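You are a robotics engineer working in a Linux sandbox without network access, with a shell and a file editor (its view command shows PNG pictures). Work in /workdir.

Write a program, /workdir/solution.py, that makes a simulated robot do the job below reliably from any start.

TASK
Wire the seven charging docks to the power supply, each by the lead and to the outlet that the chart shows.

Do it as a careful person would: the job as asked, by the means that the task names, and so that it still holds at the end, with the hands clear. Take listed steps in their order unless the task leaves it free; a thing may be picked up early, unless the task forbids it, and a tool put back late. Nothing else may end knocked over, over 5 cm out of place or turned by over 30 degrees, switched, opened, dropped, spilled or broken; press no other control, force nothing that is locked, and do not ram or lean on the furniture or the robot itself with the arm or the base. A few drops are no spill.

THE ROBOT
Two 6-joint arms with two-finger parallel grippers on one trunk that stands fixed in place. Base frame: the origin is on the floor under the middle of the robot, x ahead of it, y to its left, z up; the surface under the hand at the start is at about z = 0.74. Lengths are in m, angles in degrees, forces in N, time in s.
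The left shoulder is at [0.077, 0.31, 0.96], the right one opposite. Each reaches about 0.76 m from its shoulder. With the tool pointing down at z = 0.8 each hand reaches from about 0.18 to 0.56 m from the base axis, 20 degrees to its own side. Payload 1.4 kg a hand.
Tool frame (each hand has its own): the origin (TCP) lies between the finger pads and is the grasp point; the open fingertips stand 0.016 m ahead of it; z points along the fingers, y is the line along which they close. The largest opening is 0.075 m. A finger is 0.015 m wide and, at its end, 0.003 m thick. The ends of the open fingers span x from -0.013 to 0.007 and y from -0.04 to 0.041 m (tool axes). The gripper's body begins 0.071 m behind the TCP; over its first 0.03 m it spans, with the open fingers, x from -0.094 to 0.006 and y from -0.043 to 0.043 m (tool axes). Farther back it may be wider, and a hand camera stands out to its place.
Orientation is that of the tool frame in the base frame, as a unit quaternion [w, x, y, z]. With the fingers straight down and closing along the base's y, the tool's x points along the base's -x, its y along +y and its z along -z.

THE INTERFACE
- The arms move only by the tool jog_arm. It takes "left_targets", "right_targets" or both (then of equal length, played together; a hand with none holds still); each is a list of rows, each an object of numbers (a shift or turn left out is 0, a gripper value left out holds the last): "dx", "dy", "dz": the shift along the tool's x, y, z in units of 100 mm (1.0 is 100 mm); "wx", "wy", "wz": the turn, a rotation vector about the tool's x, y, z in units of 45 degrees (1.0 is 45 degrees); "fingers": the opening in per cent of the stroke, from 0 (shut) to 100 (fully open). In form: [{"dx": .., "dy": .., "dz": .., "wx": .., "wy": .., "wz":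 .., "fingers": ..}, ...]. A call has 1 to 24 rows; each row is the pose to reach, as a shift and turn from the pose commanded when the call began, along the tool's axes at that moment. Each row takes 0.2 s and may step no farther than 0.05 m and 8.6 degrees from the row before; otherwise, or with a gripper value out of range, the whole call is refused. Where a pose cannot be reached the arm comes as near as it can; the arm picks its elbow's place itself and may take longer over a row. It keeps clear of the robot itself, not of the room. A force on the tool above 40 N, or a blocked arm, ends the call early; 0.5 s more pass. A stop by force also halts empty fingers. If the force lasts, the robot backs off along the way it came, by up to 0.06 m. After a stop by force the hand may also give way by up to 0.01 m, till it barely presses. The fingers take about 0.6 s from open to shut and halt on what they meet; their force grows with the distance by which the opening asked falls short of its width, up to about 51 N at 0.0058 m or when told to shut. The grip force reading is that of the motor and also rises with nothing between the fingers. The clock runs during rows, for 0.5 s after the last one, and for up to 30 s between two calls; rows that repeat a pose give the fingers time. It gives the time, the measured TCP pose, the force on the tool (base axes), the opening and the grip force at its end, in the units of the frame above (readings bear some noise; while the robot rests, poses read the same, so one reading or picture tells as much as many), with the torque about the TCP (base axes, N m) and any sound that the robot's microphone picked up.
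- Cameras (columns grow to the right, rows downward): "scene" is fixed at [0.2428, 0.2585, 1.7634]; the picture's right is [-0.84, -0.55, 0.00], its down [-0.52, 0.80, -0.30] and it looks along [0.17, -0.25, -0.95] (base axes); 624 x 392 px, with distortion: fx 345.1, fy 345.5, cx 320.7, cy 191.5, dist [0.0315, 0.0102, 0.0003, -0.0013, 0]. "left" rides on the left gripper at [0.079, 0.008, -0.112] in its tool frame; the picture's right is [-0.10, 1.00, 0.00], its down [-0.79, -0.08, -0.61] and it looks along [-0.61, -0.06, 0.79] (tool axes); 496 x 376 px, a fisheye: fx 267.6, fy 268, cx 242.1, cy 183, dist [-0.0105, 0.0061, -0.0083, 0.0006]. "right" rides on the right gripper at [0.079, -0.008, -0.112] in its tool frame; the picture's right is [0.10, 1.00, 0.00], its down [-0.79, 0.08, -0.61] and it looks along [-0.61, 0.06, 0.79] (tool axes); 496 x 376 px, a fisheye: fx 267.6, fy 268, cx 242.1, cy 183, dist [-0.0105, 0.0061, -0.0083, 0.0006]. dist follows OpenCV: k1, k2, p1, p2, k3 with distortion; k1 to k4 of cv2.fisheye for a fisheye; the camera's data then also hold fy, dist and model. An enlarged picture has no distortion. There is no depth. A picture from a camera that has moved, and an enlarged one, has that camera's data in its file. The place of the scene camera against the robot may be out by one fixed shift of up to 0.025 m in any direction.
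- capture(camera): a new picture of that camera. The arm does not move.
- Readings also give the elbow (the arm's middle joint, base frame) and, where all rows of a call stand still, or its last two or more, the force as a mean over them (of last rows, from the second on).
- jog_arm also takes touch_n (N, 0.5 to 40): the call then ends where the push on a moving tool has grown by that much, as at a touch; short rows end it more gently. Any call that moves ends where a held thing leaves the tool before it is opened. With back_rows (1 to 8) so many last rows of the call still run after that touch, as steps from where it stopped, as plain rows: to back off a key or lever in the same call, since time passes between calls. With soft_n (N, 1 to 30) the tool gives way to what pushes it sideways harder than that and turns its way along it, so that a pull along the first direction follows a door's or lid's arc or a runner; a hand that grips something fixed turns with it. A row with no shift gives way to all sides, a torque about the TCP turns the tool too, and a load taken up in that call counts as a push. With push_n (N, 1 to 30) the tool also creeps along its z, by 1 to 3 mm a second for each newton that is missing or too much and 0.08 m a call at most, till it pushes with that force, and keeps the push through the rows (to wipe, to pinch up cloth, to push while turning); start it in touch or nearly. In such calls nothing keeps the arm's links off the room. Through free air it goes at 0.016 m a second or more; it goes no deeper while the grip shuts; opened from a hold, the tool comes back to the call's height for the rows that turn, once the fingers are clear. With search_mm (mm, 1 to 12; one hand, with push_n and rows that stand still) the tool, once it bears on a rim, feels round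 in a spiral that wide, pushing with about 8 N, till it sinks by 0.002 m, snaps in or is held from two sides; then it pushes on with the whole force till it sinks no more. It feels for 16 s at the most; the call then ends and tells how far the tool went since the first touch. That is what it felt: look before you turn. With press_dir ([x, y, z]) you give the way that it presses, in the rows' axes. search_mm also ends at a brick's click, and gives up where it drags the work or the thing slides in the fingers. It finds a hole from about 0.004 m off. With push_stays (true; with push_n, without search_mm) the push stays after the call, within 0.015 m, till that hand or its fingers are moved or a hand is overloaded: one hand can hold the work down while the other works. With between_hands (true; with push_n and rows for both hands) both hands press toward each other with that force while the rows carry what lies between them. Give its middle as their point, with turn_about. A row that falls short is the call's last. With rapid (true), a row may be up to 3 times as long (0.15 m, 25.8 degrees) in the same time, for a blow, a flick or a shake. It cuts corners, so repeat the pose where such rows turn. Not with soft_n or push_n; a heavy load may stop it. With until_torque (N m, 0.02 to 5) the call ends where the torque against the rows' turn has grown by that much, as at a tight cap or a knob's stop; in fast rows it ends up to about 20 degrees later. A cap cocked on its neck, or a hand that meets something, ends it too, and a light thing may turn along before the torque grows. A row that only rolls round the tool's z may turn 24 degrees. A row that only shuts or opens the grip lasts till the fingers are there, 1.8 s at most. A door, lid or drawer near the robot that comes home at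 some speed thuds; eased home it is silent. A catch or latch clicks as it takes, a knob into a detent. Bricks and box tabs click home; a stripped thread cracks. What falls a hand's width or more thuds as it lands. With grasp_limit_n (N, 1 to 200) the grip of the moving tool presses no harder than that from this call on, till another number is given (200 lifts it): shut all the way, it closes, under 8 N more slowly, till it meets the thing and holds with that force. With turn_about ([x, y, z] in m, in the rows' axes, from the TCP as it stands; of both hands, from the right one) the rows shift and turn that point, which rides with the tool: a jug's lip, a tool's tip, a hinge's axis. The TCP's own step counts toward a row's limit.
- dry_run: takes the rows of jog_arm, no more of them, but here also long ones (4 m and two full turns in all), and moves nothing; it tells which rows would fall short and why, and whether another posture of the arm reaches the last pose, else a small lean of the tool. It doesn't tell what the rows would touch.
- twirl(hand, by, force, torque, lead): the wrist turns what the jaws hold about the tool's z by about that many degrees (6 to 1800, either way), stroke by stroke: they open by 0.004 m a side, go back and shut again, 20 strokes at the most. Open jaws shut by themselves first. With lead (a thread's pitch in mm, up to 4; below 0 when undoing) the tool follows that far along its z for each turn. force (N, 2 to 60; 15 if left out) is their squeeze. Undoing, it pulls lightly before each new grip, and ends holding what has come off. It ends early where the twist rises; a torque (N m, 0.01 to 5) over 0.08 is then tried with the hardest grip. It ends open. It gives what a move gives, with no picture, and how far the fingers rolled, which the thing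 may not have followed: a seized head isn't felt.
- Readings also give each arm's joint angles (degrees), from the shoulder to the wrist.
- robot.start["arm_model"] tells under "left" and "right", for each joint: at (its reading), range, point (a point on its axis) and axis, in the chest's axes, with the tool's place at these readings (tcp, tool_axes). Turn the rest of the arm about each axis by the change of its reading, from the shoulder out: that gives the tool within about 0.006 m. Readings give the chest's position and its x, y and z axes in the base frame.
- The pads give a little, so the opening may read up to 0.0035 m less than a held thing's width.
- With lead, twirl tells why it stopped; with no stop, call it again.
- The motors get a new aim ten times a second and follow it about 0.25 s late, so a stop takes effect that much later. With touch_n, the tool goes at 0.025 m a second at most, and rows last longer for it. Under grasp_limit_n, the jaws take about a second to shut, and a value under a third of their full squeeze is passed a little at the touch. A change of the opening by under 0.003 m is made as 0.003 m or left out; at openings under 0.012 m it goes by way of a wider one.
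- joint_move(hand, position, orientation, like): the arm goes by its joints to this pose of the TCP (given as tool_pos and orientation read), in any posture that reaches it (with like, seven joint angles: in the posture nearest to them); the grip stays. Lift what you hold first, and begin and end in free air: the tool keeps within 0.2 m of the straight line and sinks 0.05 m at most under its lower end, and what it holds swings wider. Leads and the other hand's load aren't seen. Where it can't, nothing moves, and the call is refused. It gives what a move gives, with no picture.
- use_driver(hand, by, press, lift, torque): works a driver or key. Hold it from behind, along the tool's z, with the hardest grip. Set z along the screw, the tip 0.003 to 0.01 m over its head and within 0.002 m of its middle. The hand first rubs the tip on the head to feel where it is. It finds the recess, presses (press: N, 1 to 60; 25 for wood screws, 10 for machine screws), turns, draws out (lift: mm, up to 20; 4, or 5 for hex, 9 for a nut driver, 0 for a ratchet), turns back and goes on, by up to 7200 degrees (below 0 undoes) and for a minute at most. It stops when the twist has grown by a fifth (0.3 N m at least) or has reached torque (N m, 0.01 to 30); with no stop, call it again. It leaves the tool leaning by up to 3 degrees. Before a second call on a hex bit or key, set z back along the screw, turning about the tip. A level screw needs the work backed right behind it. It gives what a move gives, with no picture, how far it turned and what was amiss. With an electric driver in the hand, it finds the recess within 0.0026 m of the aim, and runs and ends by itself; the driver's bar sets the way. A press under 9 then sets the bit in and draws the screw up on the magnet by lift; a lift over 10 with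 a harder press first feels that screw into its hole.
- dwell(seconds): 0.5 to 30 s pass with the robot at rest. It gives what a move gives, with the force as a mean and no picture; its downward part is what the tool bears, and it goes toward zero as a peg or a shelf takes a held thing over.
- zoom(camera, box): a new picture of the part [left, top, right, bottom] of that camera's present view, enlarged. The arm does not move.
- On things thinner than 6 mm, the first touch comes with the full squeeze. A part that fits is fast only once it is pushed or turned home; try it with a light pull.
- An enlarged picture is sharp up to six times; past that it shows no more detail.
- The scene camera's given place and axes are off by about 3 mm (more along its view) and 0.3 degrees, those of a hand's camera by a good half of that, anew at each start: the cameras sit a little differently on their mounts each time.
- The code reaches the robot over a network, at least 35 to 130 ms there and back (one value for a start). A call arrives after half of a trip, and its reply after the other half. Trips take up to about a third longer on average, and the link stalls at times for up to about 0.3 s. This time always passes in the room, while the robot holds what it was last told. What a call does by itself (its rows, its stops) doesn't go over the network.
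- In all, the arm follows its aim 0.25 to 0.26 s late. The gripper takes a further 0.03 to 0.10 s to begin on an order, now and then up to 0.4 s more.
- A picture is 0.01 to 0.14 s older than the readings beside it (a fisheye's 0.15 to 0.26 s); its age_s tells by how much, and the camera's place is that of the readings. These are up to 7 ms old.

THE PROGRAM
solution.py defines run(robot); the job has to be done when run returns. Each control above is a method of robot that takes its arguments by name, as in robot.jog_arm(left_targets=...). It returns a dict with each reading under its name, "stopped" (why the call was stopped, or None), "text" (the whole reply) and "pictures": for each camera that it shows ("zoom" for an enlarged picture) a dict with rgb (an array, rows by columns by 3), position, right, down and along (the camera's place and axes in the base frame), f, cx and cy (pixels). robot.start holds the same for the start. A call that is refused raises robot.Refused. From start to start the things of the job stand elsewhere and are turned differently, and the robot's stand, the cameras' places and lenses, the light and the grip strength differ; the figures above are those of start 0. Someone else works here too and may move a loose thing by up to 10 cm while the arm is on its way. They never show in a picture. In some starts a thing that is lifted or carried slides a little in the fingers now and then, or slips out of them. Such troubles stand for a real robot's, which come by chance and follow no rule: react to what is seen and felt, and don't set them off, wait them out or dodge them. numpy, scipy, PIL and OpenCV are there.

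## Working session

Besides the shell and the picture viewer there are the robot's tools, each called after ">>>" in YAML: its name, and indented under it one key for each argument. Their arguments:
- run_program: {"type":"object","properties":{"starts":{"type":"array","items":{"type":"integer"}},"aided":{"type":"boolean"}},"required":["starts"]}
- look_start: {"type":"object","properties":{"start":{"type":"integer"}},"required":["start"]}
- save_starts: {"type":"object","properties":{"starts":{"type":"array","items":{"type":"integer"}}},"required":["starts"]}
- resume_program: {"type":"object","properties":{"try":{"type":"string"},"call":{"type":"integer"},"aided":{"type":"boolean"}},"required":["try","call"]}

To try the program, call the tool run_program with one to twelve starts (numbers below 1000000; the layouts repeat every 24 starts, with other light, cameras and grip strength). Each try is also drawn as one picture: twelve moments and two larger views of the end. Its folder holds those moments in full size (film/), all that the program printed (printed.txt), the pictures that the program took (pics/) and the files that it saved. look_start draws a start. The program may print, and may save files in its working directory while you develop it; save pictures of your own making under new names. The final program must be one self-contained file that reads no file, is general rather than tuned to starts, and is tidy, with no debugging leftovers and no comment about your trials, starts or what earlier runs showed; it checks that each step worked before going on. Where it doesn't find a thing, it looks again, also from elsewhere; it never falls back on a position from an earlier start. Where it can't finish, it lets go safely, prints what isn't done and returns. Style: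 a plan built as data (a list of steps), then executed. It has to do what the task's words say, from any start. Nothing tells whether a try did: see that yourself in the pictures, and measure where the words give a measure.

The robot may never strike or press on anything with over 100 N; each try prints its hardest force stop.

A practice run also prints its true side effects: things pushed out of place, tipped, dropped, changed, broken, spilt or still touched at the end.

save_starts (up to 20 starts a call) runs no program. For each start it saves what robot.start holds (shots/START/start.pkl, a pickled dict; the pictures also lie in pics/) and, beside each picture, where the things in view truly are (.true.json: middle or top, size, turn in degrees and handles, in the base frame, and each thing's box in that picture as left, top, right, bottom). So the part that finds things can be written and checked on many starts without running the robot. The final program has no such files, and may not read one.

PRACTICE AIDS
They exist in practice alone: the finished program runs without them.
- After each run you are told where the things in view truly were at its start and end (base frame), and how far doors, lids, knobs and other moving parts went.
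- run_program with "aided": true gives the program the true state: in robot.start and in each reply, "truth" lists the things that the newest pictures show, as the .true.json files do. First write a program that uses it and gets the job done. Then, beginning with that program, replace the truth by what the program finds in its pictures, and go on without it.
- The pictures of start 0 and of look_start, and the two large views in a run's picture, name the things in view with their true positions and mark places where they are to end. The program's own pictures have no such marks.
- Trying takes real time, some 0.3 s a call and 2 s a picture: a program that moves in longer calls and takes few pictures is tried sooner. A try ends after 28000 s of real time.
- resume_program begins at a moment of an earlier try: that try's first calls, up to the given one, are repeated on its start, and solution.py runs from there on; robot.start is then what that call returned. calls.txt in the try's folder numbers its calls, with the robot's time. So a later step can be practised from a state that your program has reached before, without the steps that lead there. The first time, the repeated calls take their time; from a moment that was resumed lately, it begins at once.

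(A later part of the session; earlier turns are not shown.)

```bash
cd /workdir; cat src/a_base.py src/b_station.py
```

```text
"""Wire seven charging docks to the power supply as the chart shows.

All geometry is in the station frame: its origin is the mouth of outlet 4, x points into the
sockets, y to the left and z up. The hand cameras place themselves in that frame by the sockets
and the print round them, so the errors of the arm's own readings drop out.
"""
import collections
import contextlib
import itertools

import cv2
import numpy as np
from scipy import ndimage
from scipy.optimize import least_squares
from scipy.spatial.transform import Rotation

MM = 0.001
DEG = np.pi / 180
UP = np.array([0, 0, 1.0])

# The docks from left to right, and the chart: outlet, lead, dock.
DOCKS = ("torch", "radio", "scanner", "scrubber", "mister", "battery", "pager")
CHART = ((1, "red", "radio"), (2, "green", "torch"), (3, "blue", "scrubber"),
         (4, "white", "scanner"), (5, "purple", "battery"), (6, "orange", "pager"),
         (7, "yellow", "mister"))

# Sizes of the station.
TABLE = -25 * MM
DOCK_FACE, DOCK_LEVEL = 75 * MM, 55 * MM
SOCKETS = {f"outlet {k + 1}": np.array([0, (3 - k) * 40 * MM, 0]) for k in range(7)}
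SOCKETS.update({f"{name} dock": np.array([DOCK_FACE, (3 - k) * 90 * MM, DOCK_LEVEL])
                for k, name in enumerate(DOCKS)})
HOLES = np.array(list(SOCKETS.values()))
BENCH = (-415 * MM, 410 * MM, 100 * MM)  # the wall on the right; the side and top of the things on the left


def on_station(spots, margin=0.0):
    """Whether spots of the table lie under or behind the supply or the docks' riser."""
    x, y = spots[..., 0] + margin, np.abs(spots[..., 1]) - margin
    return ((x > 0) & (y < 150 * MM)) | (x > 70 * MM)


class Trouble(Exception):
    """A step did not work out; the text says why."""


# ---------------------------------------------------------------------------------- geometry

def pose(rotation=np.eye(3), position=(0, 0, 0)):
    T = np.eye(4)
    T[:3, :3], T[:3, 3] = rotation, position
    return T


def turn(vector):
    return cv2.Rodrigues(np.asarray(vector, float))[0]


def turn_vector(rotation):
    return Rotation.from_matrix(rotation).as_rotvec()


def squared_up(matrix):
    u, _, v = np.linalg.svd(matrix)
    return u @ v


def unit(vector):
    return vector / np.linalg.norm(vector, axis=-1, keepdims=True)


def apply(T, points):
    return np.asarray(points) @ T[:3, :3].T + T[:3, 3]


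def nudged(T, step):
    """T shifted by step[:3] and turned about its own origin by step[3:], in outer axes."""
    return pose(turn(step[3:]) @ T[:3, :3], T[:3, 3] + step[:3])


def shifted(T, shift):
    return pose(T[:3, :3], T[:3, 3] + shift)


def difference(A, B):
    """The step that nudges B to A."""
    return np.r_[A[:3, 3] - B[:3, 3], turn_vector(A[:3, :3] @ B[:3, :3].T)]


def stages(A, B, stride):
    """Poses on the straight way from A to B, at most a stride apart; the last one is B."""
    gap = difference(B, A)
    count = int(np.linalg.norm(gap[:3]) / stride) + 1
    return [nudged(A, gap * (k + 1) / count) for k in range(count)]


def distance(A, B):
    return np.linalg.norm(A[:3, 3] - B[:3, 3])


def tool_pose(position, tilt, heading=0.0):
    """The tool with its fingers leaning by tilt from straight down toward the heading."""
    return pose(turn([0, 0, heading]) @ turn([0, -tilt, 0]) @ np.diag([-1.0, 1.0, -1.0]), position)


def camera_pose(picture):
    axes = np.array([picture["right"], picture["down"], picture["along"]], float).T
    return pose(squared_up(axes), picture["position"])


class View:
    """An enlarged picture and the pose of its camera."""

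    def __init__(self, picture, camera):
        self.rgb = picture["rgb"].astype(np.float32)
        self.grey = np.log(self.rgb.mean(axis=2) + 4)
        self.focal = float(picture["f"])
        self.centre = np.array([picture["cx"], picture["cy"]], float)
        self.camera = camera

    def local(self, points):
        return (np.asarray(points) - self.camera[:3, 3]) @ self.camera[:3, :3]

    def project(self, points):
        local = self.local(points)
        return local[..., :2] / np.maximum(local[..., 2:], 1e-3) * self.focal + self.centre

    def rays(self, pixels):
        flat = (np.asarray(pixels) - self.centre) / self.focal
        return np.concatenate([flat, np.ones_like(flat[..., :1])], axis=-1) @ self.camera[:3, :3].T

    def on_plane(self, pixels, axis, level):
        rays, eye = self.rays(pixels), self.camera[:3, 3]
        return eye + rays * (level - eye[axis]) / rays[..., axis:axis + 1]

    def inside(self, pixels, margin=0):
        size = np.array(self.grey.shape[::-1]) - 1
        return np.all((pixels >= margin) & (pixels <= size - margin), axis=-1)


def sample(image, pixels):
    """The image's values at pixels of any shape [..., 2]."""
    grid = np.asarray(pixels, np.float32)
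    flat = grid.reshape(-1, grid.shape[-2], 2)
    values = cv2.remap(image, flat, None, cv2.INTER_LINEAR, borderMode=cv2.BORDER_REPLICATE)
    return values.reshape(grid.shape[:-1] + image.shape[2:])


def peak_offset(before, at, after):
    """Where a parabola through three values round a peak has its top."""
    return np.clip(0.5 * (before - after) / np.minimum(before - 2 * at + after, -1e-9), -1, 1)


# ------------------------------------------------------------------------ seeing the station

def find_holes(view):
    """The middles of the dark round spots in a picture, in pixels."""
    grey = cv2.GaussianBlur(view.grey, (0, 0), 0.7)
    radii = view.focal * 3 * MM / np.geomspace(0.45, 0.12, 7)
    layers = []
    for radius in radii:
        soft = cv2.GaussianBlur(grey, (0, 0), radius / np.sqrt(2))
        xx, yy, xy = (cv2.Sobel(soft, cv2.CV_32F, *order) for order in ((2, 0), (0, 2), (1, 1)))
        layers.append(radius ** 2 / 16 * (xx + yy - np.sqrt((xx - yy) ** 2 + 4 * xy ** 2)))
    layers = np.array(layers)
    peaks = (layers == ndimage.maximum_filter(layers, size=(3, 5, 5))) & (layers > 0.04)
    angles = np.linspace(0, 2 * np.pi, 24, endpoint=False)
    fan = np.c_[np.cos(angles), np.sin(angles)][:, None] * np.linspace(0, 1.8, 19)[:, None]
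    holes = []
    for layer, row, column in zip(*np.nonzero(peaks)):
        middle, radius = np.array([column, row], float), radii[layer]
        if not view.inside(middle, 1.8 * radius):
            continue
        for _ in range(4):
            profile = sample(grey, middle + radius * fan)
            floor, rim = profile[:, :3].mean(), profile[:, 10:].max(axis=1)
            dark = np.clip(((floor + np.median(rim)) / 2 - profile) / 0.05 + 0.5, 0, 1)
            reach = np.minimum.accumulate(dark, axis=1).sum(axis=1) / 10
            middle = middle + 2 * radius * (reach[:, None] * fan[:, 10]).mean(axis=0)
        waves = np.abs(np.fft.rfft(reach)) / max(reach.sum(), 1e-6)
        if rim.min() - floor > 0.15 and waves[2] < 0.2 and np.linalg.norm(waves[3:]) < 0.04:
            if all(np.hypot(*(other - middle)) > 3 for other in holes):
                holes.append(middle)
    return np.array(holes).reshape(-1, 2)


def find_socket(view, middle, reach=6 * MM):
    """The pixel of a socket that is expected near a point, even if half hidden; else None."""
    grain = 0.15 * MM
    steps = np.arange(-reach - 4 * MM, reach + 4 * MM, grain)
    face = middle + np.stack(np.broadcast_arrays(0, steps, steps[:, None]), axis=-1)
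    patch = cv2.GaussianBlur(sample(view.grey, view.project(face)), (0, 0), 1.5)
    slopes = [cv2.Sobel(patch, cv2.CV_32F, *order) / 8 for order in ((1, 0), (0, 1))]
    size = np.hypot(*slopes)
    count, votes = len(steps), 0
    for angle in np.arange(0, 360, 7.5) * DEG:
        outward = np.array([np.cos(angle), np.sin(angle)])
        radial = np.maximum(slopes[0] * outward[0] + slopes[1] * outward[1], 0)
        vote = (radial / (size + 1e-6)) ** 6 * size / (size + 0.04)
        shift = np.c_[np.eye(2), -outward * 3 * MM / grain]
        votes = votes + cv2.warpAffine(vote.astype(np.float32), shift, (count, count)) / 48
    votes[np.hypot(steps, steps[:, None]) > reach] = 0
    row, column = np.unravel_index(votes.argmax(), votes.shape)
    if votes.max() < 0.3:
        return None
    top = np.maximum(votes[row - 4:row + 5, column - 4:column + 5] - 0.8 * votes.max(), 0)
    return view.project(np.tensordot(top / top.sum(), face[row - 4:row + 5, column - 4:column + 5]))


def fit_camera(view, points, pixels, prior, slack, noise=0.3):
    """Moves the view's camera till points fall on their pixels, within slack of the prior.

    Returns each point's remaining error in pixels and the information matrix of the fit.
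    """
    stiffness = np.diag(1 / np.square(slack))
    for lap in range(8):
        local, axes = view.local(points), view.camera[:3, :3]
        error = pixels - view.project(points)
        slope = np.zeros((len(points), 2, 3))
        slope[:, 0, 0] = slope[:, 1, 1] = 1
        slope[:, :, 2] = -local[:, :2] / local[:, 2:]
        slope = slope @ axes.T * (view.focal / local[:, 2, None, None])
        lever = (points - view.camera[:3, 3])[:, None]
        slope = np.concatenate([-slope, np.cross(slope, lever)], axis=2)
        size = np.linalg.norm(error, axis=1)
        weight = 1 / noise ** 2 / (1 + (size / max(2 * noise, 1.5 * np.median(size))) ** 4)
        seen = np.einsum("n,nij,nik->jk", weight, slope, slope)
        pull = np.einsum("n,nij,ni->j", weight, slope, error)
        pull += stiffness @ difference(prior, view.camera)
        view.camera = nudged(view.camera, np.linalg.solve(seen + stiffness, pull))
    return np.linalg.norm(pixels - view.project(points), axis=1), seen


def pair_up(view, holes, tolerance):
    """The sockets that a hole lies near in the picture, and those holes."""
    if len(holes) == 0:
        return np.zeros(0, int), holes
    gaps = np.linalg.norm(view.project(HOLES)[:, None] - holes, axis=2)
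    near = gaps.min(axis=1) < tolerance
    return np.flatnonzero(near), holes[gaps.argmin(axis=1)[near]]


def recognise_station(view):
    """Places a view by the pattern of the sockets, knowing only roughly how it is turned."""
    holes, prior = find_holes(view), view.camera
    slack = np.r_[[1.0] * 3, [5 * DEG] * 3]
    rays = view.rays(holes)
    flat = rays / rays[:, :1]
    options = []
    for a, b in np.ndindex(len(holes), len(holes)):
        step = flat[a] - flat[b]
        if step[1] < 0.1 or step[1] > 0.32 or abs(step[2]) > 0.3 * step[1]:
            continue
        for k in range(6):
            view.camera = pose(prior[:3, :3], HOLES[k] - flat[a] * 40 * MM / step[1])
            which, pixels = [k, k + 1], holes[[a, b]]
            for tolerance in (0.04, 0.02, 0.01, 0.003):
                fit_camera(view, HOLES[which], pixels, prior, slack)
                which, pixels = pair_up(view, holes, tolerance * view.focal)
                if len(which) < 3:
                    break
            else:
                if np.sum(which >= 7) >= 1 and np.sum(which < 7) >= 3:
                    options.append((len(which), view.camera, which, pixels))
    view.camera = prior
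    if not options:
        return None
    count, camera, which, pixels = max(options, key=lambda option: option[0])
    rivals = [n for n, other, _, _ in options if abs(other[1, 3] - camera[1, 3]) > 20 * MM]
    if count < max([6] + [n + 1 for n in rivals]):
        return None
    view.camera = camera
    return fit_camera(view, HOLES[which], pixels, prior, slack)
```

```bash
cd /workdir; cat src/c_plugs.py
```

```text
# -------------------------------------------------------------------------- seeing the plugs

# A plug's frame lies in the middle of its body, with x toward the barrel.
RADIUS, HALF = 7.5 * MM, 14.55 * MM
TIP = np.array([24 * MM, 0, 0])
CABLE = 2.3 * MM  # the radius of a cable
STRIDE = 5 * MM  # the step in which a cable is followed
HUES = {"red": 0, "orange": 23, "yellow": 50, "green": 138, "blue": 220, "purple": 275}
COLOURS = tuple(colour for _, colour, _ in CHART)


def plug_pose(x, y, z, heading, pitch=0.0):
    return pose(turn([0, 0, heading]) @ turn([0, -pitch, 0]), [x, y, z])


def heading_of(T):
    return np.arctan2(T[1, 0], T[0, 0])


def pitch_of(T):
    return np.arcsin(np.clip(T[2, 0], -1, 1))


def table_brightness(view, light, plain):
    """How bright the bare table would be at each pixel."""
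    step = 6
    rows, columns = np.mgrid[:light.shape[0]:step, :light.shape[1]:step]
    pixels = np.stack([columns, rows], axis=-1)
    spots = view.on_plane(pixels, 2, TABLE)
    bare = plain[::step, ::step] & (view.rays(pixels)[..., 2] < -0.1) & ~on_station(spots)
    values = light[::step, ::step]
    if bare.sum() < 50:
        return np.full_like(light, np.median(light))
    ground = np.full_like(values, np.percentile(values[bare], 65))
    for blur, low, high in ((14, 0.55, 1.35), (8, 0.75, 1.2), (6, 0.85, 1.12)):
        weight = (bare & (values > low * ground) & (values < high * ground)).astype(np.float32)
        total, count = (cv2.GaussianBlur(image, (0, 0), blur) for image in (values * weight, weight))
        ground = (total + 0.02 * ground) / (count + 0.02)
    return cv2.resize(ground, light.shape[::-1])


def colour_layers(view):
    """For each lead, an image that falls off at the lead's edge, and a mask of its colour."""
    if not hasattr(view, "layers"):
        rgb = cv2.GaussianBlur(view.rgb, (0, 0), 0.8)
        top = rgb.max(axis=2)
        plain = (top - rgb.min(axis=2) < 0.3 * top) & (top > 60)
        cast = np.median(rgb[plain], axis=0) if plain.sum() > 500 else np.ones(3)
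        rgb = (rgb * cast.mean() / cast).astype(np.float32)
        hue, saturation, value = cv2.split(cv2.cvtColor(rgb, cv2.COLOR_RGB2HSV))
        off = np.abs((hue - np.array(list(HUES.values()))[:, None, None] + 180) % 360 - 180)
        chroma = saturation * value
        vivid = (saturation > 0.3) & (chroma > 15)
        view.layers = {}
        for k, colour in enumerate(HUES):
            own = (off.argmin(axis=0) == k) & (off[k] < 35)
            softened = cv2.GaussianBlur(own.astype(np.float32), (0, 0), 0.7)
            view.layers[colour] = (chroma * np.minimum(1, 2 * softened), own & vivid)
        light = rgb.min(axis=2)
        ground = table_brightness(view, light, saturation < 0.2)
        view.layers["white"] = (light, (light > 1.14 * ground + 2) & (saturation < 0.2))
    return view.layers


def lead_masks(view, colour):
    """Where a lead shows in a picture, and where the other leads do."""
    layers = colour_layers(view)
    others = np.any([layers[other][1] for other in COLOURS if other != colour], axis=0)
    return layers[colour][1].astype(np.float32), others.astype(np.float32)


def share_of(view, mask, frame, xs, ys, z=0):
    """The share of a level patch (in mm, in a plug's or cable's frame) that a mask covers."""
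    patch = np.stack(np.broadcast_arrays(np.asarray(xs)[:, None], ys, z), axis=-1) * MM
    return sample(mask, view.project(apply(frame, patch))).mean()


def outline(view, plug):
    """Points on the outline of a plug's body, in the plug's frame, with their picture normals."""
    eye = apply(np.linalg.inv(plug), view.camera[:3, 3])
    facing = np.arctan2(eye[2], eye[1])
    spread = np.arccos(min(1.0, RADIUS / np.hypot(eye[1], eye[2])))
    points, tangents = [], []
    for angle in (facing - spread, facing + spread):
        for x in np.linspace(-HALF + 2 * MM, HALF - 2 * MM, 14):
            points.append([x, RADIUS * np.cos(angle), RADIUS * np.sin(angle)])
            tangents.append([1, 0, 0])
    for end in (-1, 1):
        far_rim = end * eye[0] > HALF
        middle, span = (facing + np.pi, np.pi - spread) if far_rim else (facing, spread)
        rim = RADIUS - 0.15 * MM
        for angle in middle + span * np.linspace(-0.85, 0.85, 16):
            points.append([end * (HALF - 0.5 * MM), rim * np.cos(angle), rim * np.sin(angle)])
            tangents.append([0, -np.sin(angle), np.cos(angle)])
    points, tangents = np.array(points), np.array(tangents)
    pixels = view.project(apply(plug, points))
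    along = unit(view.project(apply(plug, points + 0.1 * MM * tangents)) - pixels)
    normals = np.c_[along[:, 1], -along[:, 0]]
    outward = np.sum(normals * (pixels - view.project(plug[:3, 3])), axis=1)
    normals *= np.sign(outward)[:, None]

    # Where the strain relief leaves the body there is no edge to see.
    root, tail = view.project(apply(plug, [[-HALF, 0, 0], [-HALF - 25 * MM, 0, 0]]))
    share = np.clip((pixels - root) @ (tail - root) / np.sum((tail - root) ** 2), 0, 1)
    gap = np.linalg.norm(pixels - root - share[:, None] * (tail - root), axis=1)
    free = gap > 4.2 * MM * view.focal / view.local(plug[:3, 3])[2]
    return points[free], normals[free]


def fit_plug(view, colour, prior, slack, reach=4 * MM, shaded=False):
    """Fits a plug's outline to the picture's edges, within slack (plug axes) of the prior.

    Returns the pose and the share of the unhidden outline that lies on an edge. A shaded plug
    may be darker than what is behind it.
    """
    layer, plug, slack = colour_layers(view)[colour][0], prior, np.asarray(slack)
    step, agreement, others = np.zeros(6), 0.0, lead_masks(view, colour)[1]

    def moved(step):
        return prior @ pose(turn(step[3:]), step[:3])

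    for window in reach * np.array([1, 0.7, 0.45, 0.3, 0.2]) + 0.4 * MM:
        points, normals = outline(view, plug)
        pixels, scale = view.project(apply(plug, points)), view.focal / view.local(plug[:3, 3])[2]
        if not (scale > 0 and view.inside(pixels, 2).mean() > 0.7):
            return prior, 0.0
        offsets = np.arange(-np.ceil(window * scale) - 2, np.ceil(window * scale) + 2.1, 0.5)
        profile = sample(layer, pixels[:, None] + normals[:, None] * offsets[:, None])
        fall = -ndimage.gaussian_filter1d(profile, max(1.5, 0.25 * MM * scale), axis=1, order=1)
        fall = np.abs(fall) if shaded else fall
        favoured = fall * np.exp(-0.5 * (offsets / (window * scale)) ** 2)
        each, at = np.arange(len(points)), 1 + favoured[:, 1:-1].argmax(axis=1)
        strength = fall[each, at]
        edge = offsets[at] + 0.5 * peak_offset(fall[each, at - 1], strength, fall[each, at + 1])
        trust = np.clip(strength / max(0.5 * np.percentile(strength, 75), 1.0), 0, 1)
        hidden = sample(others, pixels - normals * 1 * MM * scale) > 0.5
        trust *= view.inside(pixels, 2) & ~hidden
        found = pixels + normals * edge[:, None]

        def misses(step):
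            return np.sum((view.project(apply(moved(step), points)) - found) * normals, axis=1)

        noise = max(0.5, 0.15 * window * scale)
        for _ in range(4):
            miss = misses(step)
            slope = np.array([misses(step + 1e-5 * e) - miss for e in np.eye(6)]).T / 1e-5
            weight = trust ** 2 / noise ** 2 / (1 + (miss / noise) ** 2) / 4
            normal = slope.T @ (slope * weight[:, None]) + np.diag(slack ** -2.0)
            step = step - np.linalg.solve(normal, slope.T @ (weight * miss) + step / slack ** 2)
        plug = moved(step)
        on_edge = (np.abs(misses(step)) < max(1.0, 0.4 * MM * scale)) & (trust > 0.4)
        agreement = on_edge.mean() / max(1 - 0.8 * hidden.mean(), 0.6)
    return plug, agreement


def likeness(view, masks, middles, heading):
    """How well a lying plug at each of these places explains a lead's mask: about 1 at best."""
    own, others = masks
    axis, middles = np.array([np.cos(heading), np.sin(heading), 0]), middles[:, None]
    sight = unit(middles - view.camera[:3, 3])
    across = np.cross(axis, sight)
    overhang = RADIUS * np.abs(sight @ axis) / np.linalg.norm(across, axis=-1)

    def shares(xs, ys, beyond=0):
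        x, y = (grid.ravel() * MM for grid in np.meshgrid(xs, ys))
        pixels = view.project(middles + axis * (x + beyond * overhang)[..., None] + unit(across) * y[:, None])
        return sample(own, pixels).mean(axis=1), sample(others, pixels).mean(axis=1)

    body, over_body = shares([-12, -8, -4, 0, 4, 8, 12], [-5, 0, 5])
    tail, over_tail = shares([-17, -20, -23, -27], [0], -1)
    flanks = shares([-10, -3, 3, 10], [-10, 10])[0]
    nose = shares([17, 21], [-3, 0, 3], 1)[0]
    shoulders = shares([-18, -22], [-6.5, 6.5], -1)[0]
    return (0.8 * (body + 0.7 * np.minimum(over_body, body)) + 0.2 * (tail + 0.6 * over_tail)
            - 0.6 * flanks - 0.4 * nose - 0.3 * shoulders)


def overlaps(plug, places):
    """Whether these places are too near a plug to be the middle of another one."""
    along, aside, _ = np.abs(apply(np.linalg.inv(plug), places)).T
    return (along < 27 * MM) & (aside < 11.5 * MM)


def find_plugs(view, colour, area):
    """The plugs of one colour that lie in an area (x0, x1, y0, y1), also under other leads.

    Returns (merit, pose) for each, the surest first; the merit is about 2 at best.
    """
    xs, ys = np.arange(area[0], area[1], MM), np.arange(area[2], area[3], MM)
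    ground = np.stack(np.broadcast_arrays(xs[:, None], ys, TABLE + RADIUS), axis=-1)
    pixels, masks = view.project(ground), lead_masks(view, colour)
    own, others = ((sample(mask, pixels) > 0.5) & view.inside(pixels) & ~on_station(ground) for mask in masks)
    bridged = ndimage.binary_closing(own, iterations=5) & ndimage.binary_dilation(others)
    depth = ndimage.distance_transform_edt(own | bridged)
    thick = ndimage.binary_dilation((depth > 3.9) & (ndimage.maximum_filter(depth, size=21) < 17), iterations=2)
    places, headings = ground[::2, ::2][thick[::2, ::2]], np.arange(0, 360, 10) * DEG
    if len(places) == 0:
        return []
    scores = np.array([likeness(view, masks, places, heading) for heading in headings])
    slack = np.r_[10 * MM, 10 * MM, 2.5 * MM, 1e-6, 6 * DEG, 20 * DEG]
    plugs = []
    for _ in range(8):
        way, place = np.unravel_index(scores.argmax(), scores.shape)
        if scores.max() < 0.45:
            break
        plug, agreement = fit_plug(view, colour, plug_pose(*places[place], headings[way]), slack, 3 * MM)
        merit = scores.max() + agreement
        scores[:, np.linalg.norm(places - places[place], axis=1) < 6 * MM] = 0
        if (agreement > 0.45 and merit > 1.12 and share_of(view, masks[0], plug, range(-12, 13), range(-5, 6)) > 0.4
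                and not any(overlaps(other, plug[:3, 3]) for _, other in plugs)):
            plugs.append((merit, plug))
            scores[:, overlaps(plug, places)] = 0
    return sorted(plugs, key=lambda found: -found[0])


def trace_cable(view, colour, plug, length):
    """Follows a plug's cable back over the table, as long as it shows or lies under other leads.

    Returns a frame every STRIDE, with its x toward the plug.
    """
    own, others = lead_masks(view, colour)
    bends = np.array([0, -7, 7, -16, 16, -28, 28]) * DEG
    start = apply(plug, [-HALF - STRIDE, 0, 0])
    paths, scores, gaps = np.array([[np.r_[start, heading_of(plug)]]]), np.zeros(1), np.zeros(1)
    for level in np.maximum(start[2] - 1 * MM * np.arange(length / STRIDE), TABLE + CABLE):
        headings = (paths[:, -1, 3, None] + bends).ravel()
        axes = np.c_[np.cos(headings), np.sin(headings), 0 * headings]
        points = np.repeat(paths[:, -1, :3], len(bends), axis=0) - STRIDE * axes
        points[:, 2] = level
        pixels = view.project(points[:, None] + np.cross(UP, axes)[:, None] * np.linspace(-2, 2, 5)[:, None] * MM)
        seen, hidden = (sample(mask, pixels).mean(axis=1) * view.inside(pixels[:, 2]) for mask in (own, others))
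        gaps = (np.repeat(gaps, len(bends)) + np.where(hidden > 0.4, 1, 3)) * (seen < 0.4)
        scores = (scores[:, None] - 1.5 * bends ** 2).ravel() + seen + 0.5 * hidden
        order = np.array([k for k in np.argsort(-scores) if gaps[k] < 9], int)
        if len(order) == 0:
            break
        steps = np.c_[points, headings]
        keep = order[np.sort(np.unique(np.round(steps[order] / [MM, MM, 1, 10 * DEG]), axis=0, return_index=True)[1])[:60]]
        paths = np.concatenate([paths[keep // len(bends)], steps[keep, None]], axis=1)
        scores, gaps = scores[keep], gaps[keep]
    return [plug_pose(*step) for step in np.c_[paths[0, :, :3], ndimage.uniform_filter1d(paths[0, :, 3], 4)]]


def last_crossing(view, colour, plug, covers, length):
    """How far behind a plug's middle a lead of the colours in covers still lies across it; else 0."""
    frames = [plug @ pose(position=[-back * MM, 0, 0]) for back in (5, 10, 15)] + trace_cable(view, colour, plug, length)
    return max((distance(frame, plug) for mask in (lead_masks(view, cover)[0] for cover in covers)
                for frame in frames if share_of(view, mask, frame, [-2, 0, 2], [0]) > 0.5), default=0.0)
```

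```bash
cd /workdir; cat src/d_arm.py src/e_cell.py
```

```text
# ----------------------------------------------------------------------------------- the arms

JOINTS = [0, 1, 3, 4, 5, 6]  # the readings hold a third joint that does not exist
STIFFNESS = np.array([80, 80, 80, 10, 10, 10])  # of the joints, in N m per radian
SHOULDER_AND_ELBOW, WRIST = [0, 1, 2], [3, 4]
POSTURE = np.array([0, 35, 100, 25, 90, 0]) * DEG  # joint angles in the middle of the work
STROKE = 75 * MM
STAND = (0.17, 0.9)  # front and top of the robot's own stand, with a margin, in the base frame


def hand_points():
    """Points on the outside of the nearly shut fingers, the gripper's body and the camera."""
    slices = np.array(((16, -6, 6, 14), (5, -15, 6, 16), (-10, -28, 6, 19), (-30, -45, 6, 28),
                       (-55, -66, 6, 40), (-71, -94, 6, 45), (-101, -94, 6, 50)))
    slices = np.vstack([slices, (slices[1:] + slices[:-1]) / 2, (-88, 60, 95, 30), (-125, 60, 110, 30)])
    return np.array([(x, side * half, z) for z, front, back, half in slices
                     for x in np.linspace(front, back, 4) for side in np.linspace(-1, 1, 5)]) * MM


HAND = hand_points()
WRIST_MOTORS = np.array([(0, y, z) for y in (-68, 68) for z in (-130, -230)]) * MM


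class Arm:
    """One arm with its camera. It moves to true poses in the station frame.

    The true pose is base @ chain(joints + offsets), with the base, the joints' offsets and the
    camera's mount learned from every picture that shows the station.
    """

    def __init__(self, robot, name):
        self.robot, self.name = robot, name
        self.side = 1 if name == "left" else -1
        start = robot.start
        model = start["arm_model"][name]
        chest = pose(squared_up(np.array(start["chest axes"]).T), start["chest position"])
        self.zero = np.array(model["at"])[JOINTS] * DEG
        self.limits = np.array(model["range"])[JOINTS].T * DEG
        self.pivots = apply(chest, np.array(model["point"])[JOINTS])
        self.axes = unit(np.array(model["axis"])[JOINTS] @ chest[:3, :3].T)
        self.home = chest @ pose(squared_up(np.array(model["tool_axes"]).T), model["tcp"])
        self.errors = np.zeros(18)
        self.sightings = []
        self.friction = np.array([0.42, 1.15, 1.0, 0.92, 0.62, 0.55]) * DEG
        self.bias = np.zeros(6)  # how far the command leads a joint in the middle of its friction
        self.strain = 0.0  # how far a load has bent the wrist in the last move
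        self.command = None  # the commanded pose, where it is known
        self.partner = self
        self.sounds = ""
        self.read(start)
        self.lens = start["pictures"][name]
        self.mount = np.linalg.inv(self.chain(self.joints)[0]) @ camera_pose(self.lens)

    # Kinematics.

    def chain(self, joints):
        """The tool's pose in the base frame at these joint angles, and its Jacobian."""
        T, axes, pivots = np.eye(4), [], []
        for axis, pivot, angle in zip(self.axes, self.pivots, joints - self.zero):
            axes.append(T[:3, :3] @ axis)
            pivots.append(apply(T, pivot))
            R = turn(axis * angle)
            T = T @ pose(R, pivot - R @ pivot)
        T = T @ self.home
        return T, np.vstack([np.cross(axes, T[:3, 3] - np.array(pivots)).T, np.transpose(axes)])

    def solve(self, T, joints):
        """The joint angles for a pose in the base frame, and whether they reach it."""
        for _ in range(30):
            reached, jacobian = self.chain(joints)
            error = difference(T, reached)
            if np.abs(error).max() < 1e-5:
                return joints, True
            step = np.linalg.solve(jacobian.T @ jacobian + 1e-5 * np.eye(6), jacobian.T @ error)
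            joints = np.clip(joints + step * min(1, 0.5 / np.abs(step).max()), *self.limits)
        return joints, False

    def true_poses(self, joints, errors):
        """The true poses of the tool and of the camera."""
        tool = pose(turn(errors[3:6]), errors[:3]) @ self.chain(joints + errors[6:12])[0]
        return tool, tool @ pose(turn(errors[15:]), errors[12:15]) @ self.mount

    @property
    def base(self):
        return pose(turn(self.errors[3:6]), self.errors[:3])

    @property
    def tool(self):
        return self.true_poses(self.joints, self.errors)[0]

    @property
    def camera(self):
        return self.true_poses(self.joints, self.errors)[1]

    def joints_for(self, T, near=POSTURE):
        """The joint angles for a true pose, and whether they reach it."""
        offsets = self.errors[6:12]
        joints, reached = self.solve(np.linalg.inv(self.base) @ T, near + offsets)
        return (joints - offsets, reached) if reached or near is POSTURE else self.joints_for(T)

    def slope(self, joints, point):
        """How a point of the tool moves in the station frame with each joint."""
        T, jacobian = self.chain(joints + self.errors[6:12])
        return self.base[:3, :3] @ (jacobian[:3] + np.cross(jacobian[3:].T, T[:3, :3] @ point).T)

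    def reaches(self, T, elbow=45 * DEG):
        """Whether a true pose leaves the elbow this bent, and room to the limits, robot and bench."""
        _, side, level = apply(T, np.vstack([HAND, WRIST_MOTORS])).T
        if np.any((side < BENCH[0]) | ((side > BENCH[1]) & (level < BENCH[2]))):
            return False
        joints, reached = self.joints_for(T)
        low, high = self.limits + np.array([[3, 72, 3, 3, 3, 3], [-3, -3, -14, -2, -3, -3]]) * DEG
        x, _, z = apply(self.chain(joints)[0], HAND).T
        return bool(reached and joints[2] > elbow and np.all((low < joints) & (joints < high))
                    and np.all((x > STAND[0]) | (z > STAND[1])))

    # Readings and calibration.

    def read(self, reply):
        w, x, y, z = reply[f"{self.name}_orientation"]
        T = pose(Rotation.from_quat([x, y, z, w]).as_matrix(), reply[f"{self.name}_tool_pos"])
        self.angles = reply[f"{self.name}_joint angles"]
        self.joints = self.solve(T, np.array(self.angles)[JOINTS] * DEG)[0]
        self.width = reply[f"{self.name}_width"]
        self.sounds += str(reply.get("heard", ""))

    def learn(self, camera, information):
        """Takes in one more true camera pose, measured at the present joint angles."""
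        floor = np.diag(np.r_[[0.4 * MM] * 3, [0.13 * DEG] * 3] ** 2)
        spread = np.linalg.inv(information + np.diag([1e2] * 3 + [1e1] * 3)) + floor
        self.sightings.append((self.joints, camera, np.linalg.cholesky(np.linalg.inv(spread)).T))
        scale = np.r_[[1.0] * 3, 1 * DEG, 1 * DEG, 20 * DEG, 0.2 * DEG, [0.8 * DEG] * 2,
                      [3 * DEG] * 3, [1.5 * MM] * 3, [0.2 * DEG] * 3]

        def misfit(errors):
            return np.array([weight @ difference(seen, self.true_poses(joints, errors)[1])
                             for joints, seen, weight in self.sightings])

        for _ in range(3 if len(self.sightings) < 4 else 1):
            miss = misfit(self.errors)
            slope = np.array([(misfit(self.errors + 1e-6 * e) - miss).ravel() for e in np.eye(18)]).T / 1e-6
            size = np.linalg.norm(miss, axis=1)
            weight = np.repeat(1 / (1 + (size / (8 + 2 * np.median(size))) ** 2), 6)
            if len(self.sightings) < 8:
                weight[:] = 1
            normal = slope.T @ (slope * weight[:, None]) + np.diag(scale ** -2)
            pull = slope.T @ (weight * miss.ravel()) + self.errors / scale ** 2
            self.errors = self.errors - np.linalg.solve(normal, pull)

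    def look(self, points=None, box=None):
        """An enlarged picture round these points of the station frame, or of this box."""
        if box is None:
            local = apply(np.linalg.inv(self.camera), points)
            radial = np.maximum(np.hypot(local[:, 0], local[:, 1]), 1e-9)
            bent = np.arctan2(radial, local[:, 2]) / radial * self.lens["f"]
            pixels = local[:, :2] * bent[:, None] + (self.lens["cx"], self.lens["cy"])
            size = np.array(self.lens["rgb"].shape[1::-1])
            low, high = (np.clip(corner, 0, size) for corner in (pixels.min(axis=0), pixels.max(axis=0)))
            half = np.maximum((high - low) / 2, 40)
            middle = np.clip((low + high) / 2, half, size - half)
            box = np.r_[middle - half, middle + half]
        picture = self.robot.zoom(camera=self.name, box=[int(round(side)) for side in box])["pictures"]["zoom"]
        self.joints = self.solve(camera_pose(picture) @ np.linalg.inv(self.mount), self.joints)[0]
        return View(picture, self.camera)

    # Motion.

    def settle(self):
        """Commands the pose that the arm is in. Returns whether the robot took that."""
        self.command = self.chain(self.joints)[0]
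        x, y, z, w = Rotation.from_matrix(self.command[:3, :3]).as_quat().tolist()
        try:
            self.read(self.robot.joint_move(hand=self.name, position=self.command[:3, 3].tolist(),
                                            orientation=[w, x, y, z], like=list(self.angles)))
        except self.robot.Refused as refusal:
            say("settle refused", refusal)
            return False
        return True

    def jog(self, rows):
        """Plays rows. Returns whether they ran to the end; a stop resets both arms' commands."""
        reply = self.robot.jog_arm(**{f"{self.name}_targets": rows})
        self.read(reply)
        if reply["stopped"] or "out of reach" in reply["text"]:
            say("  stop:", reply["stopped"] or reply["text"][reply["text"].find("out of reach"):][:150])
            self.command = self.partner.command = None
            self.partner.read(reply)
            return False
        return True

    def send(self, commands, opening=None):
        """Plays commanded poses (base frame). Returns whether they ran to the end."""
        known = self.command is not None or self.settle()
        steps, last = [], self.command
        for T in commands:
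            gap = difference(T, last)
            count = int(max(np.linalg.norm(gap[:3]) / 0.045, np.linalg.norm(gap[3:]) / (8 * DEG))) + 1
            steps += [nudged(last, gap * (k + 1) / count) for k in range(count)]
            last = T
        for first in range(0, len(steps), 24):
            rows = []
            for T in steps[first:first + 24]:
                local = np.linalg.inv(self.command) @ T
                values = np.r_[local[:3, 3] / 0.1, turn_vector(local[:3, :3]) / (45 * DEG)]
                rows.append(dict(zip(("dx", "dy", "dz", "wx", "wy", "wz"), values.tolist())))
                if opening is not None:
                    rows[-1]["fingers"] = 100 * opening / STROKE
            self.command = T
            if not self.jog(rows):
                return False
        if not known:
            self.command = None
        return True

    def track(self, path, free=True, opening=None):
        """Follows a path of joint angles, leading each joint by the lag that its friction causes."""
        commands, last, way = [], self.joints, np.zeros(6)
        for joints in path:
            moving = np.abs(joints - last) > 0.04 * DEG
            way = np.where(moving, np.sign(joints - last), way)
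            last = np.where(moving, joints, last)
            commands.append(self.chain(np.clip(joints + self.bias + way * self.friction, *self.limits))[0])
        if not self.send(commands, opening):
            return False
        short = (path[-1] - self.joints) * np.abs(way)
        self.strain = np.abs(self.bias + short)[WRIST].max()
        if free:
            self.bias = np.clip(self.bias + 0.6 * np.clip(short, -1.5 * DEG, 1.5 * DEG), -4 * DEG, 4 * DEG)
            self.friction = np.clip(self.friction + 0.1 * way * np.clip(short, -0.4 * DEG, 0.25 * DEG),
                                    0.2 * DEG, 1.6 * DEG)
        return True

    def move(self, *targets, pace=30 * MM, **options):
        """Goes along straight lines through true poses, pace metres a row, and ends gently."""
        marks, lengths, last = [self.joints], [0.0], self.tool
        for target in targets:
            gap = difference(target, last)
            rows = max(np.linalg.norm(gap[:3]) / pace, np.linalg.norm(gap[3:]) / (6.5 * DEG))
            count = int(rows) + 2
            for k in range(count):
                joints, reached = self.joints_for(nudged(last, gap * (k + 1) / count), marks[-1])
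                if reached:
                    swing = np.abs(joints - marks[-1]).max() / (8 * DEG)
                    lengths.append(lengths[-1] + max(rows / count, swing, 1e-6))
                    marks.append(joints)
            last = target
        if not reached:
            raise Trouble(f"the {self.name} arm does not reach there")
        steady = np.linspace(0, lengths[-1], int(lengths[-1]) + 2)[1:]
        stops = np.r_[steady[:-1], steady[-1] - np.array([0.5, 0.2, 0.05, 0]) * steady[0]]
        path = np.array([np.interp(stops, lengths, column) for column in np.transpose(marks)]).T
        if not self.track(path, **options):
            raise Trouble(f"the {self.name} arm was stopped on its way")

    def joints_toward(self, point, goal, which, axes):
        """Joint angles that bring a point of the tool to goal along some axes, by some joints."""
        joints = self.joints.copy()
        for _ in range(3):
            error = goal - apply(self.true_poses(joints, self.errors)[0], point)
            joints[which] += np.linalg.lstsq(axes @ self.slope(joints, point)[:, which], axes @ error, rcond=None)[0]
        return joints

    def creep(self, point, goal, free=True):
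        """Takes a point of the tool a short way to goal with the wrist held still."""
        step = self.joints_toward(point, goal, SHOULDER_AND_ELBOW, np.eye(3)) - self.joints
        step[np.abs(step) < 0.06 * DEG] = 0
        self.track([self.joints + step * share for share in (0.1, 0.35, 0.65, 0.9, 1)], free)

    def trim(self, point, goal, axes, tolerance=0.6 * MM):
        """Brings a point of the tool to goal along two axes by the wrist, which moves finely."""
        for _ in range(5):
            if np.abs(axes @ (goal - apply(self.tool, point))).max() < tolerance:
                break
            step = np.clip(self.joints_toward(point, goal, WRIST, axes) - self.joints, -3 * DEG, 3 * DEG)
            step[np.abs(step) < 0.1 * DEG] = 0
            self.track([self.joints + step] * 2)

    def press(self, target, point, forces):
        """Holds a true pose while a point of the tool pushes along x with these forces in turn.

        Each joint is led by just the angle that its spring needs, so the tool does not tip.
        """
        joints = self.joints_for(target, self.joints)[0]
        lead = self.slope(joints, point)[0] / STIFFNESS
        self.send([self.chain(joints + self.bias + lead * force)[0] for force in forces])

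    def relax(self):
        """Takes all push off the joints."""
        self.bias = np.clip(self.bias, -0.3 * DEG, 0.3 * DEG)
        if self.command is not None or not self.settle():
            self.send([self.chain(self.joints)[0]] * 2)

    def grip(self, opening):
        self.jog([{"fingers": 100 * opening / STROKE}] * 2)


# ------------------------------------------------------------------- getting to know the place

TILT = 30 * DEG
WIDE = (95, 20, 395, 320)  # a part of the hand camera's picture round the fingers
# The supply, the docks on their riser and the devices in them: front, half width, top.
BLOCKS = np.array([(0, 152, 20), (70, 325, 40), (75, 305, 70), (108, 300, 160)]) * MM


def box_round(middle, reach):
    return np.asarray(middle) + np.array(list(np.ndindex(2, 2, 2))) * 2 * np.asarray(reach) - reach


def clearance(tool, plugged=()):
    """How far the hand stays from the station and the plugs in these sockets; below 0 if it hits."""
    x, y, z = apply(tool, HAND).T[:, :, None]
    gaps = [np.maximum.reduce([BLOCKS[:, 0] - x, np.abs(y) - BLOCKS[:, 1], z - BLOCKS[:, 2]]).min()]
    for socket in plugged:
        face, side, level = SOCKETS[socket]
        gaps.append(np.maximum(face - 2 * HALF - x, np.hypot(y - side, z - level) - RADIUS).min())
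    return min(gaps)


def take_bearings(arm, view):
    """Places a view by the sockets it shows and teaches the arm. Returns whether that worked."""
    prior = view.camera
    if len(arm.sightings) < 5:
        result = recognise_station(view)
    else:
        holes, result = find_holes(view), None
        slack = np.r_[[2 * MM] * 3, [0.6 * DEG] * 3]
        for tolerance in (0.025, 0.008, 0.003):
            which, pixels = pair_up(view, holes, tolerance * view.focal)
            result = fit_camera(view, HOLES[which], pixels, prior, slack) if len(which) >= 2 else None
    if result is None:
        view.camera = prior
        return False
    if len(arm.sightings) == 0:
        arm.errors[:3] = view.camera[:3, 3] - prior[:3, 3]
    arm.learn(view.camera, result[1])
    return True


def park(arm):
    """Lifts a hand out of the other one's way, beside its own shoulder."""
    rest = arm.base @ tool_pose([0.30, arm.side * 0.33, 1.0], 0)
    if np.linalg.norm(arm.tool[:3, 3] - rest[:3, 3]) > 30 * MM:
        lifted = shifted(arm.tool, UP * max(0, rest[2, 3] - 0.1 - arm.tool[2, 3]))
        arm.move(lifted, rest, pace=45 * MM)


def calibrate(arm):
    """Finds the station and looks at it from several postures to learn the arm's errors."""
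    for x, y, z in ((0.36, 0.08, 0.92), (0.36, -0.03, 0.92), (0.33, 0.2, 0.92), (0.3, 0.08, 0.95)):
        arm.move(arm.base @ tool_pose([x, arm.side * y, z], 25 * DEG), pace=45 * MM)
        if take_bearings(arm, arm.look(box=WIDE)):
            break
    else:
        raise Trouble(f"the {arm.name} hand does not find the power supply")
    for x, y, z, tilt, heading in ((-90, 0, 110, 35, -15), (-70, 60, 80, 20, 10), (-80, 150, 90, 35, -15),
                                   (-90, 200, 130, 20, -35), (-130, 120, 150, 10, 0), (-70, 90, 90, 35, 0),
                                   (-60, 20, 80, 30, 0)):
        target = tool_pose(np.array([x, arm.side * y, z]) * MM, tilt * DEG, arm.side * heading * DEG)
        if arm.reaches(target):
            arm.move(target, pace=40 * MM)
            take_bearings(arm, arm.look(box=WIDE))
    if len(arm.sightings) < 5:
        raise Trouble(f"the {arm.name} hand sees too little of the station")
```

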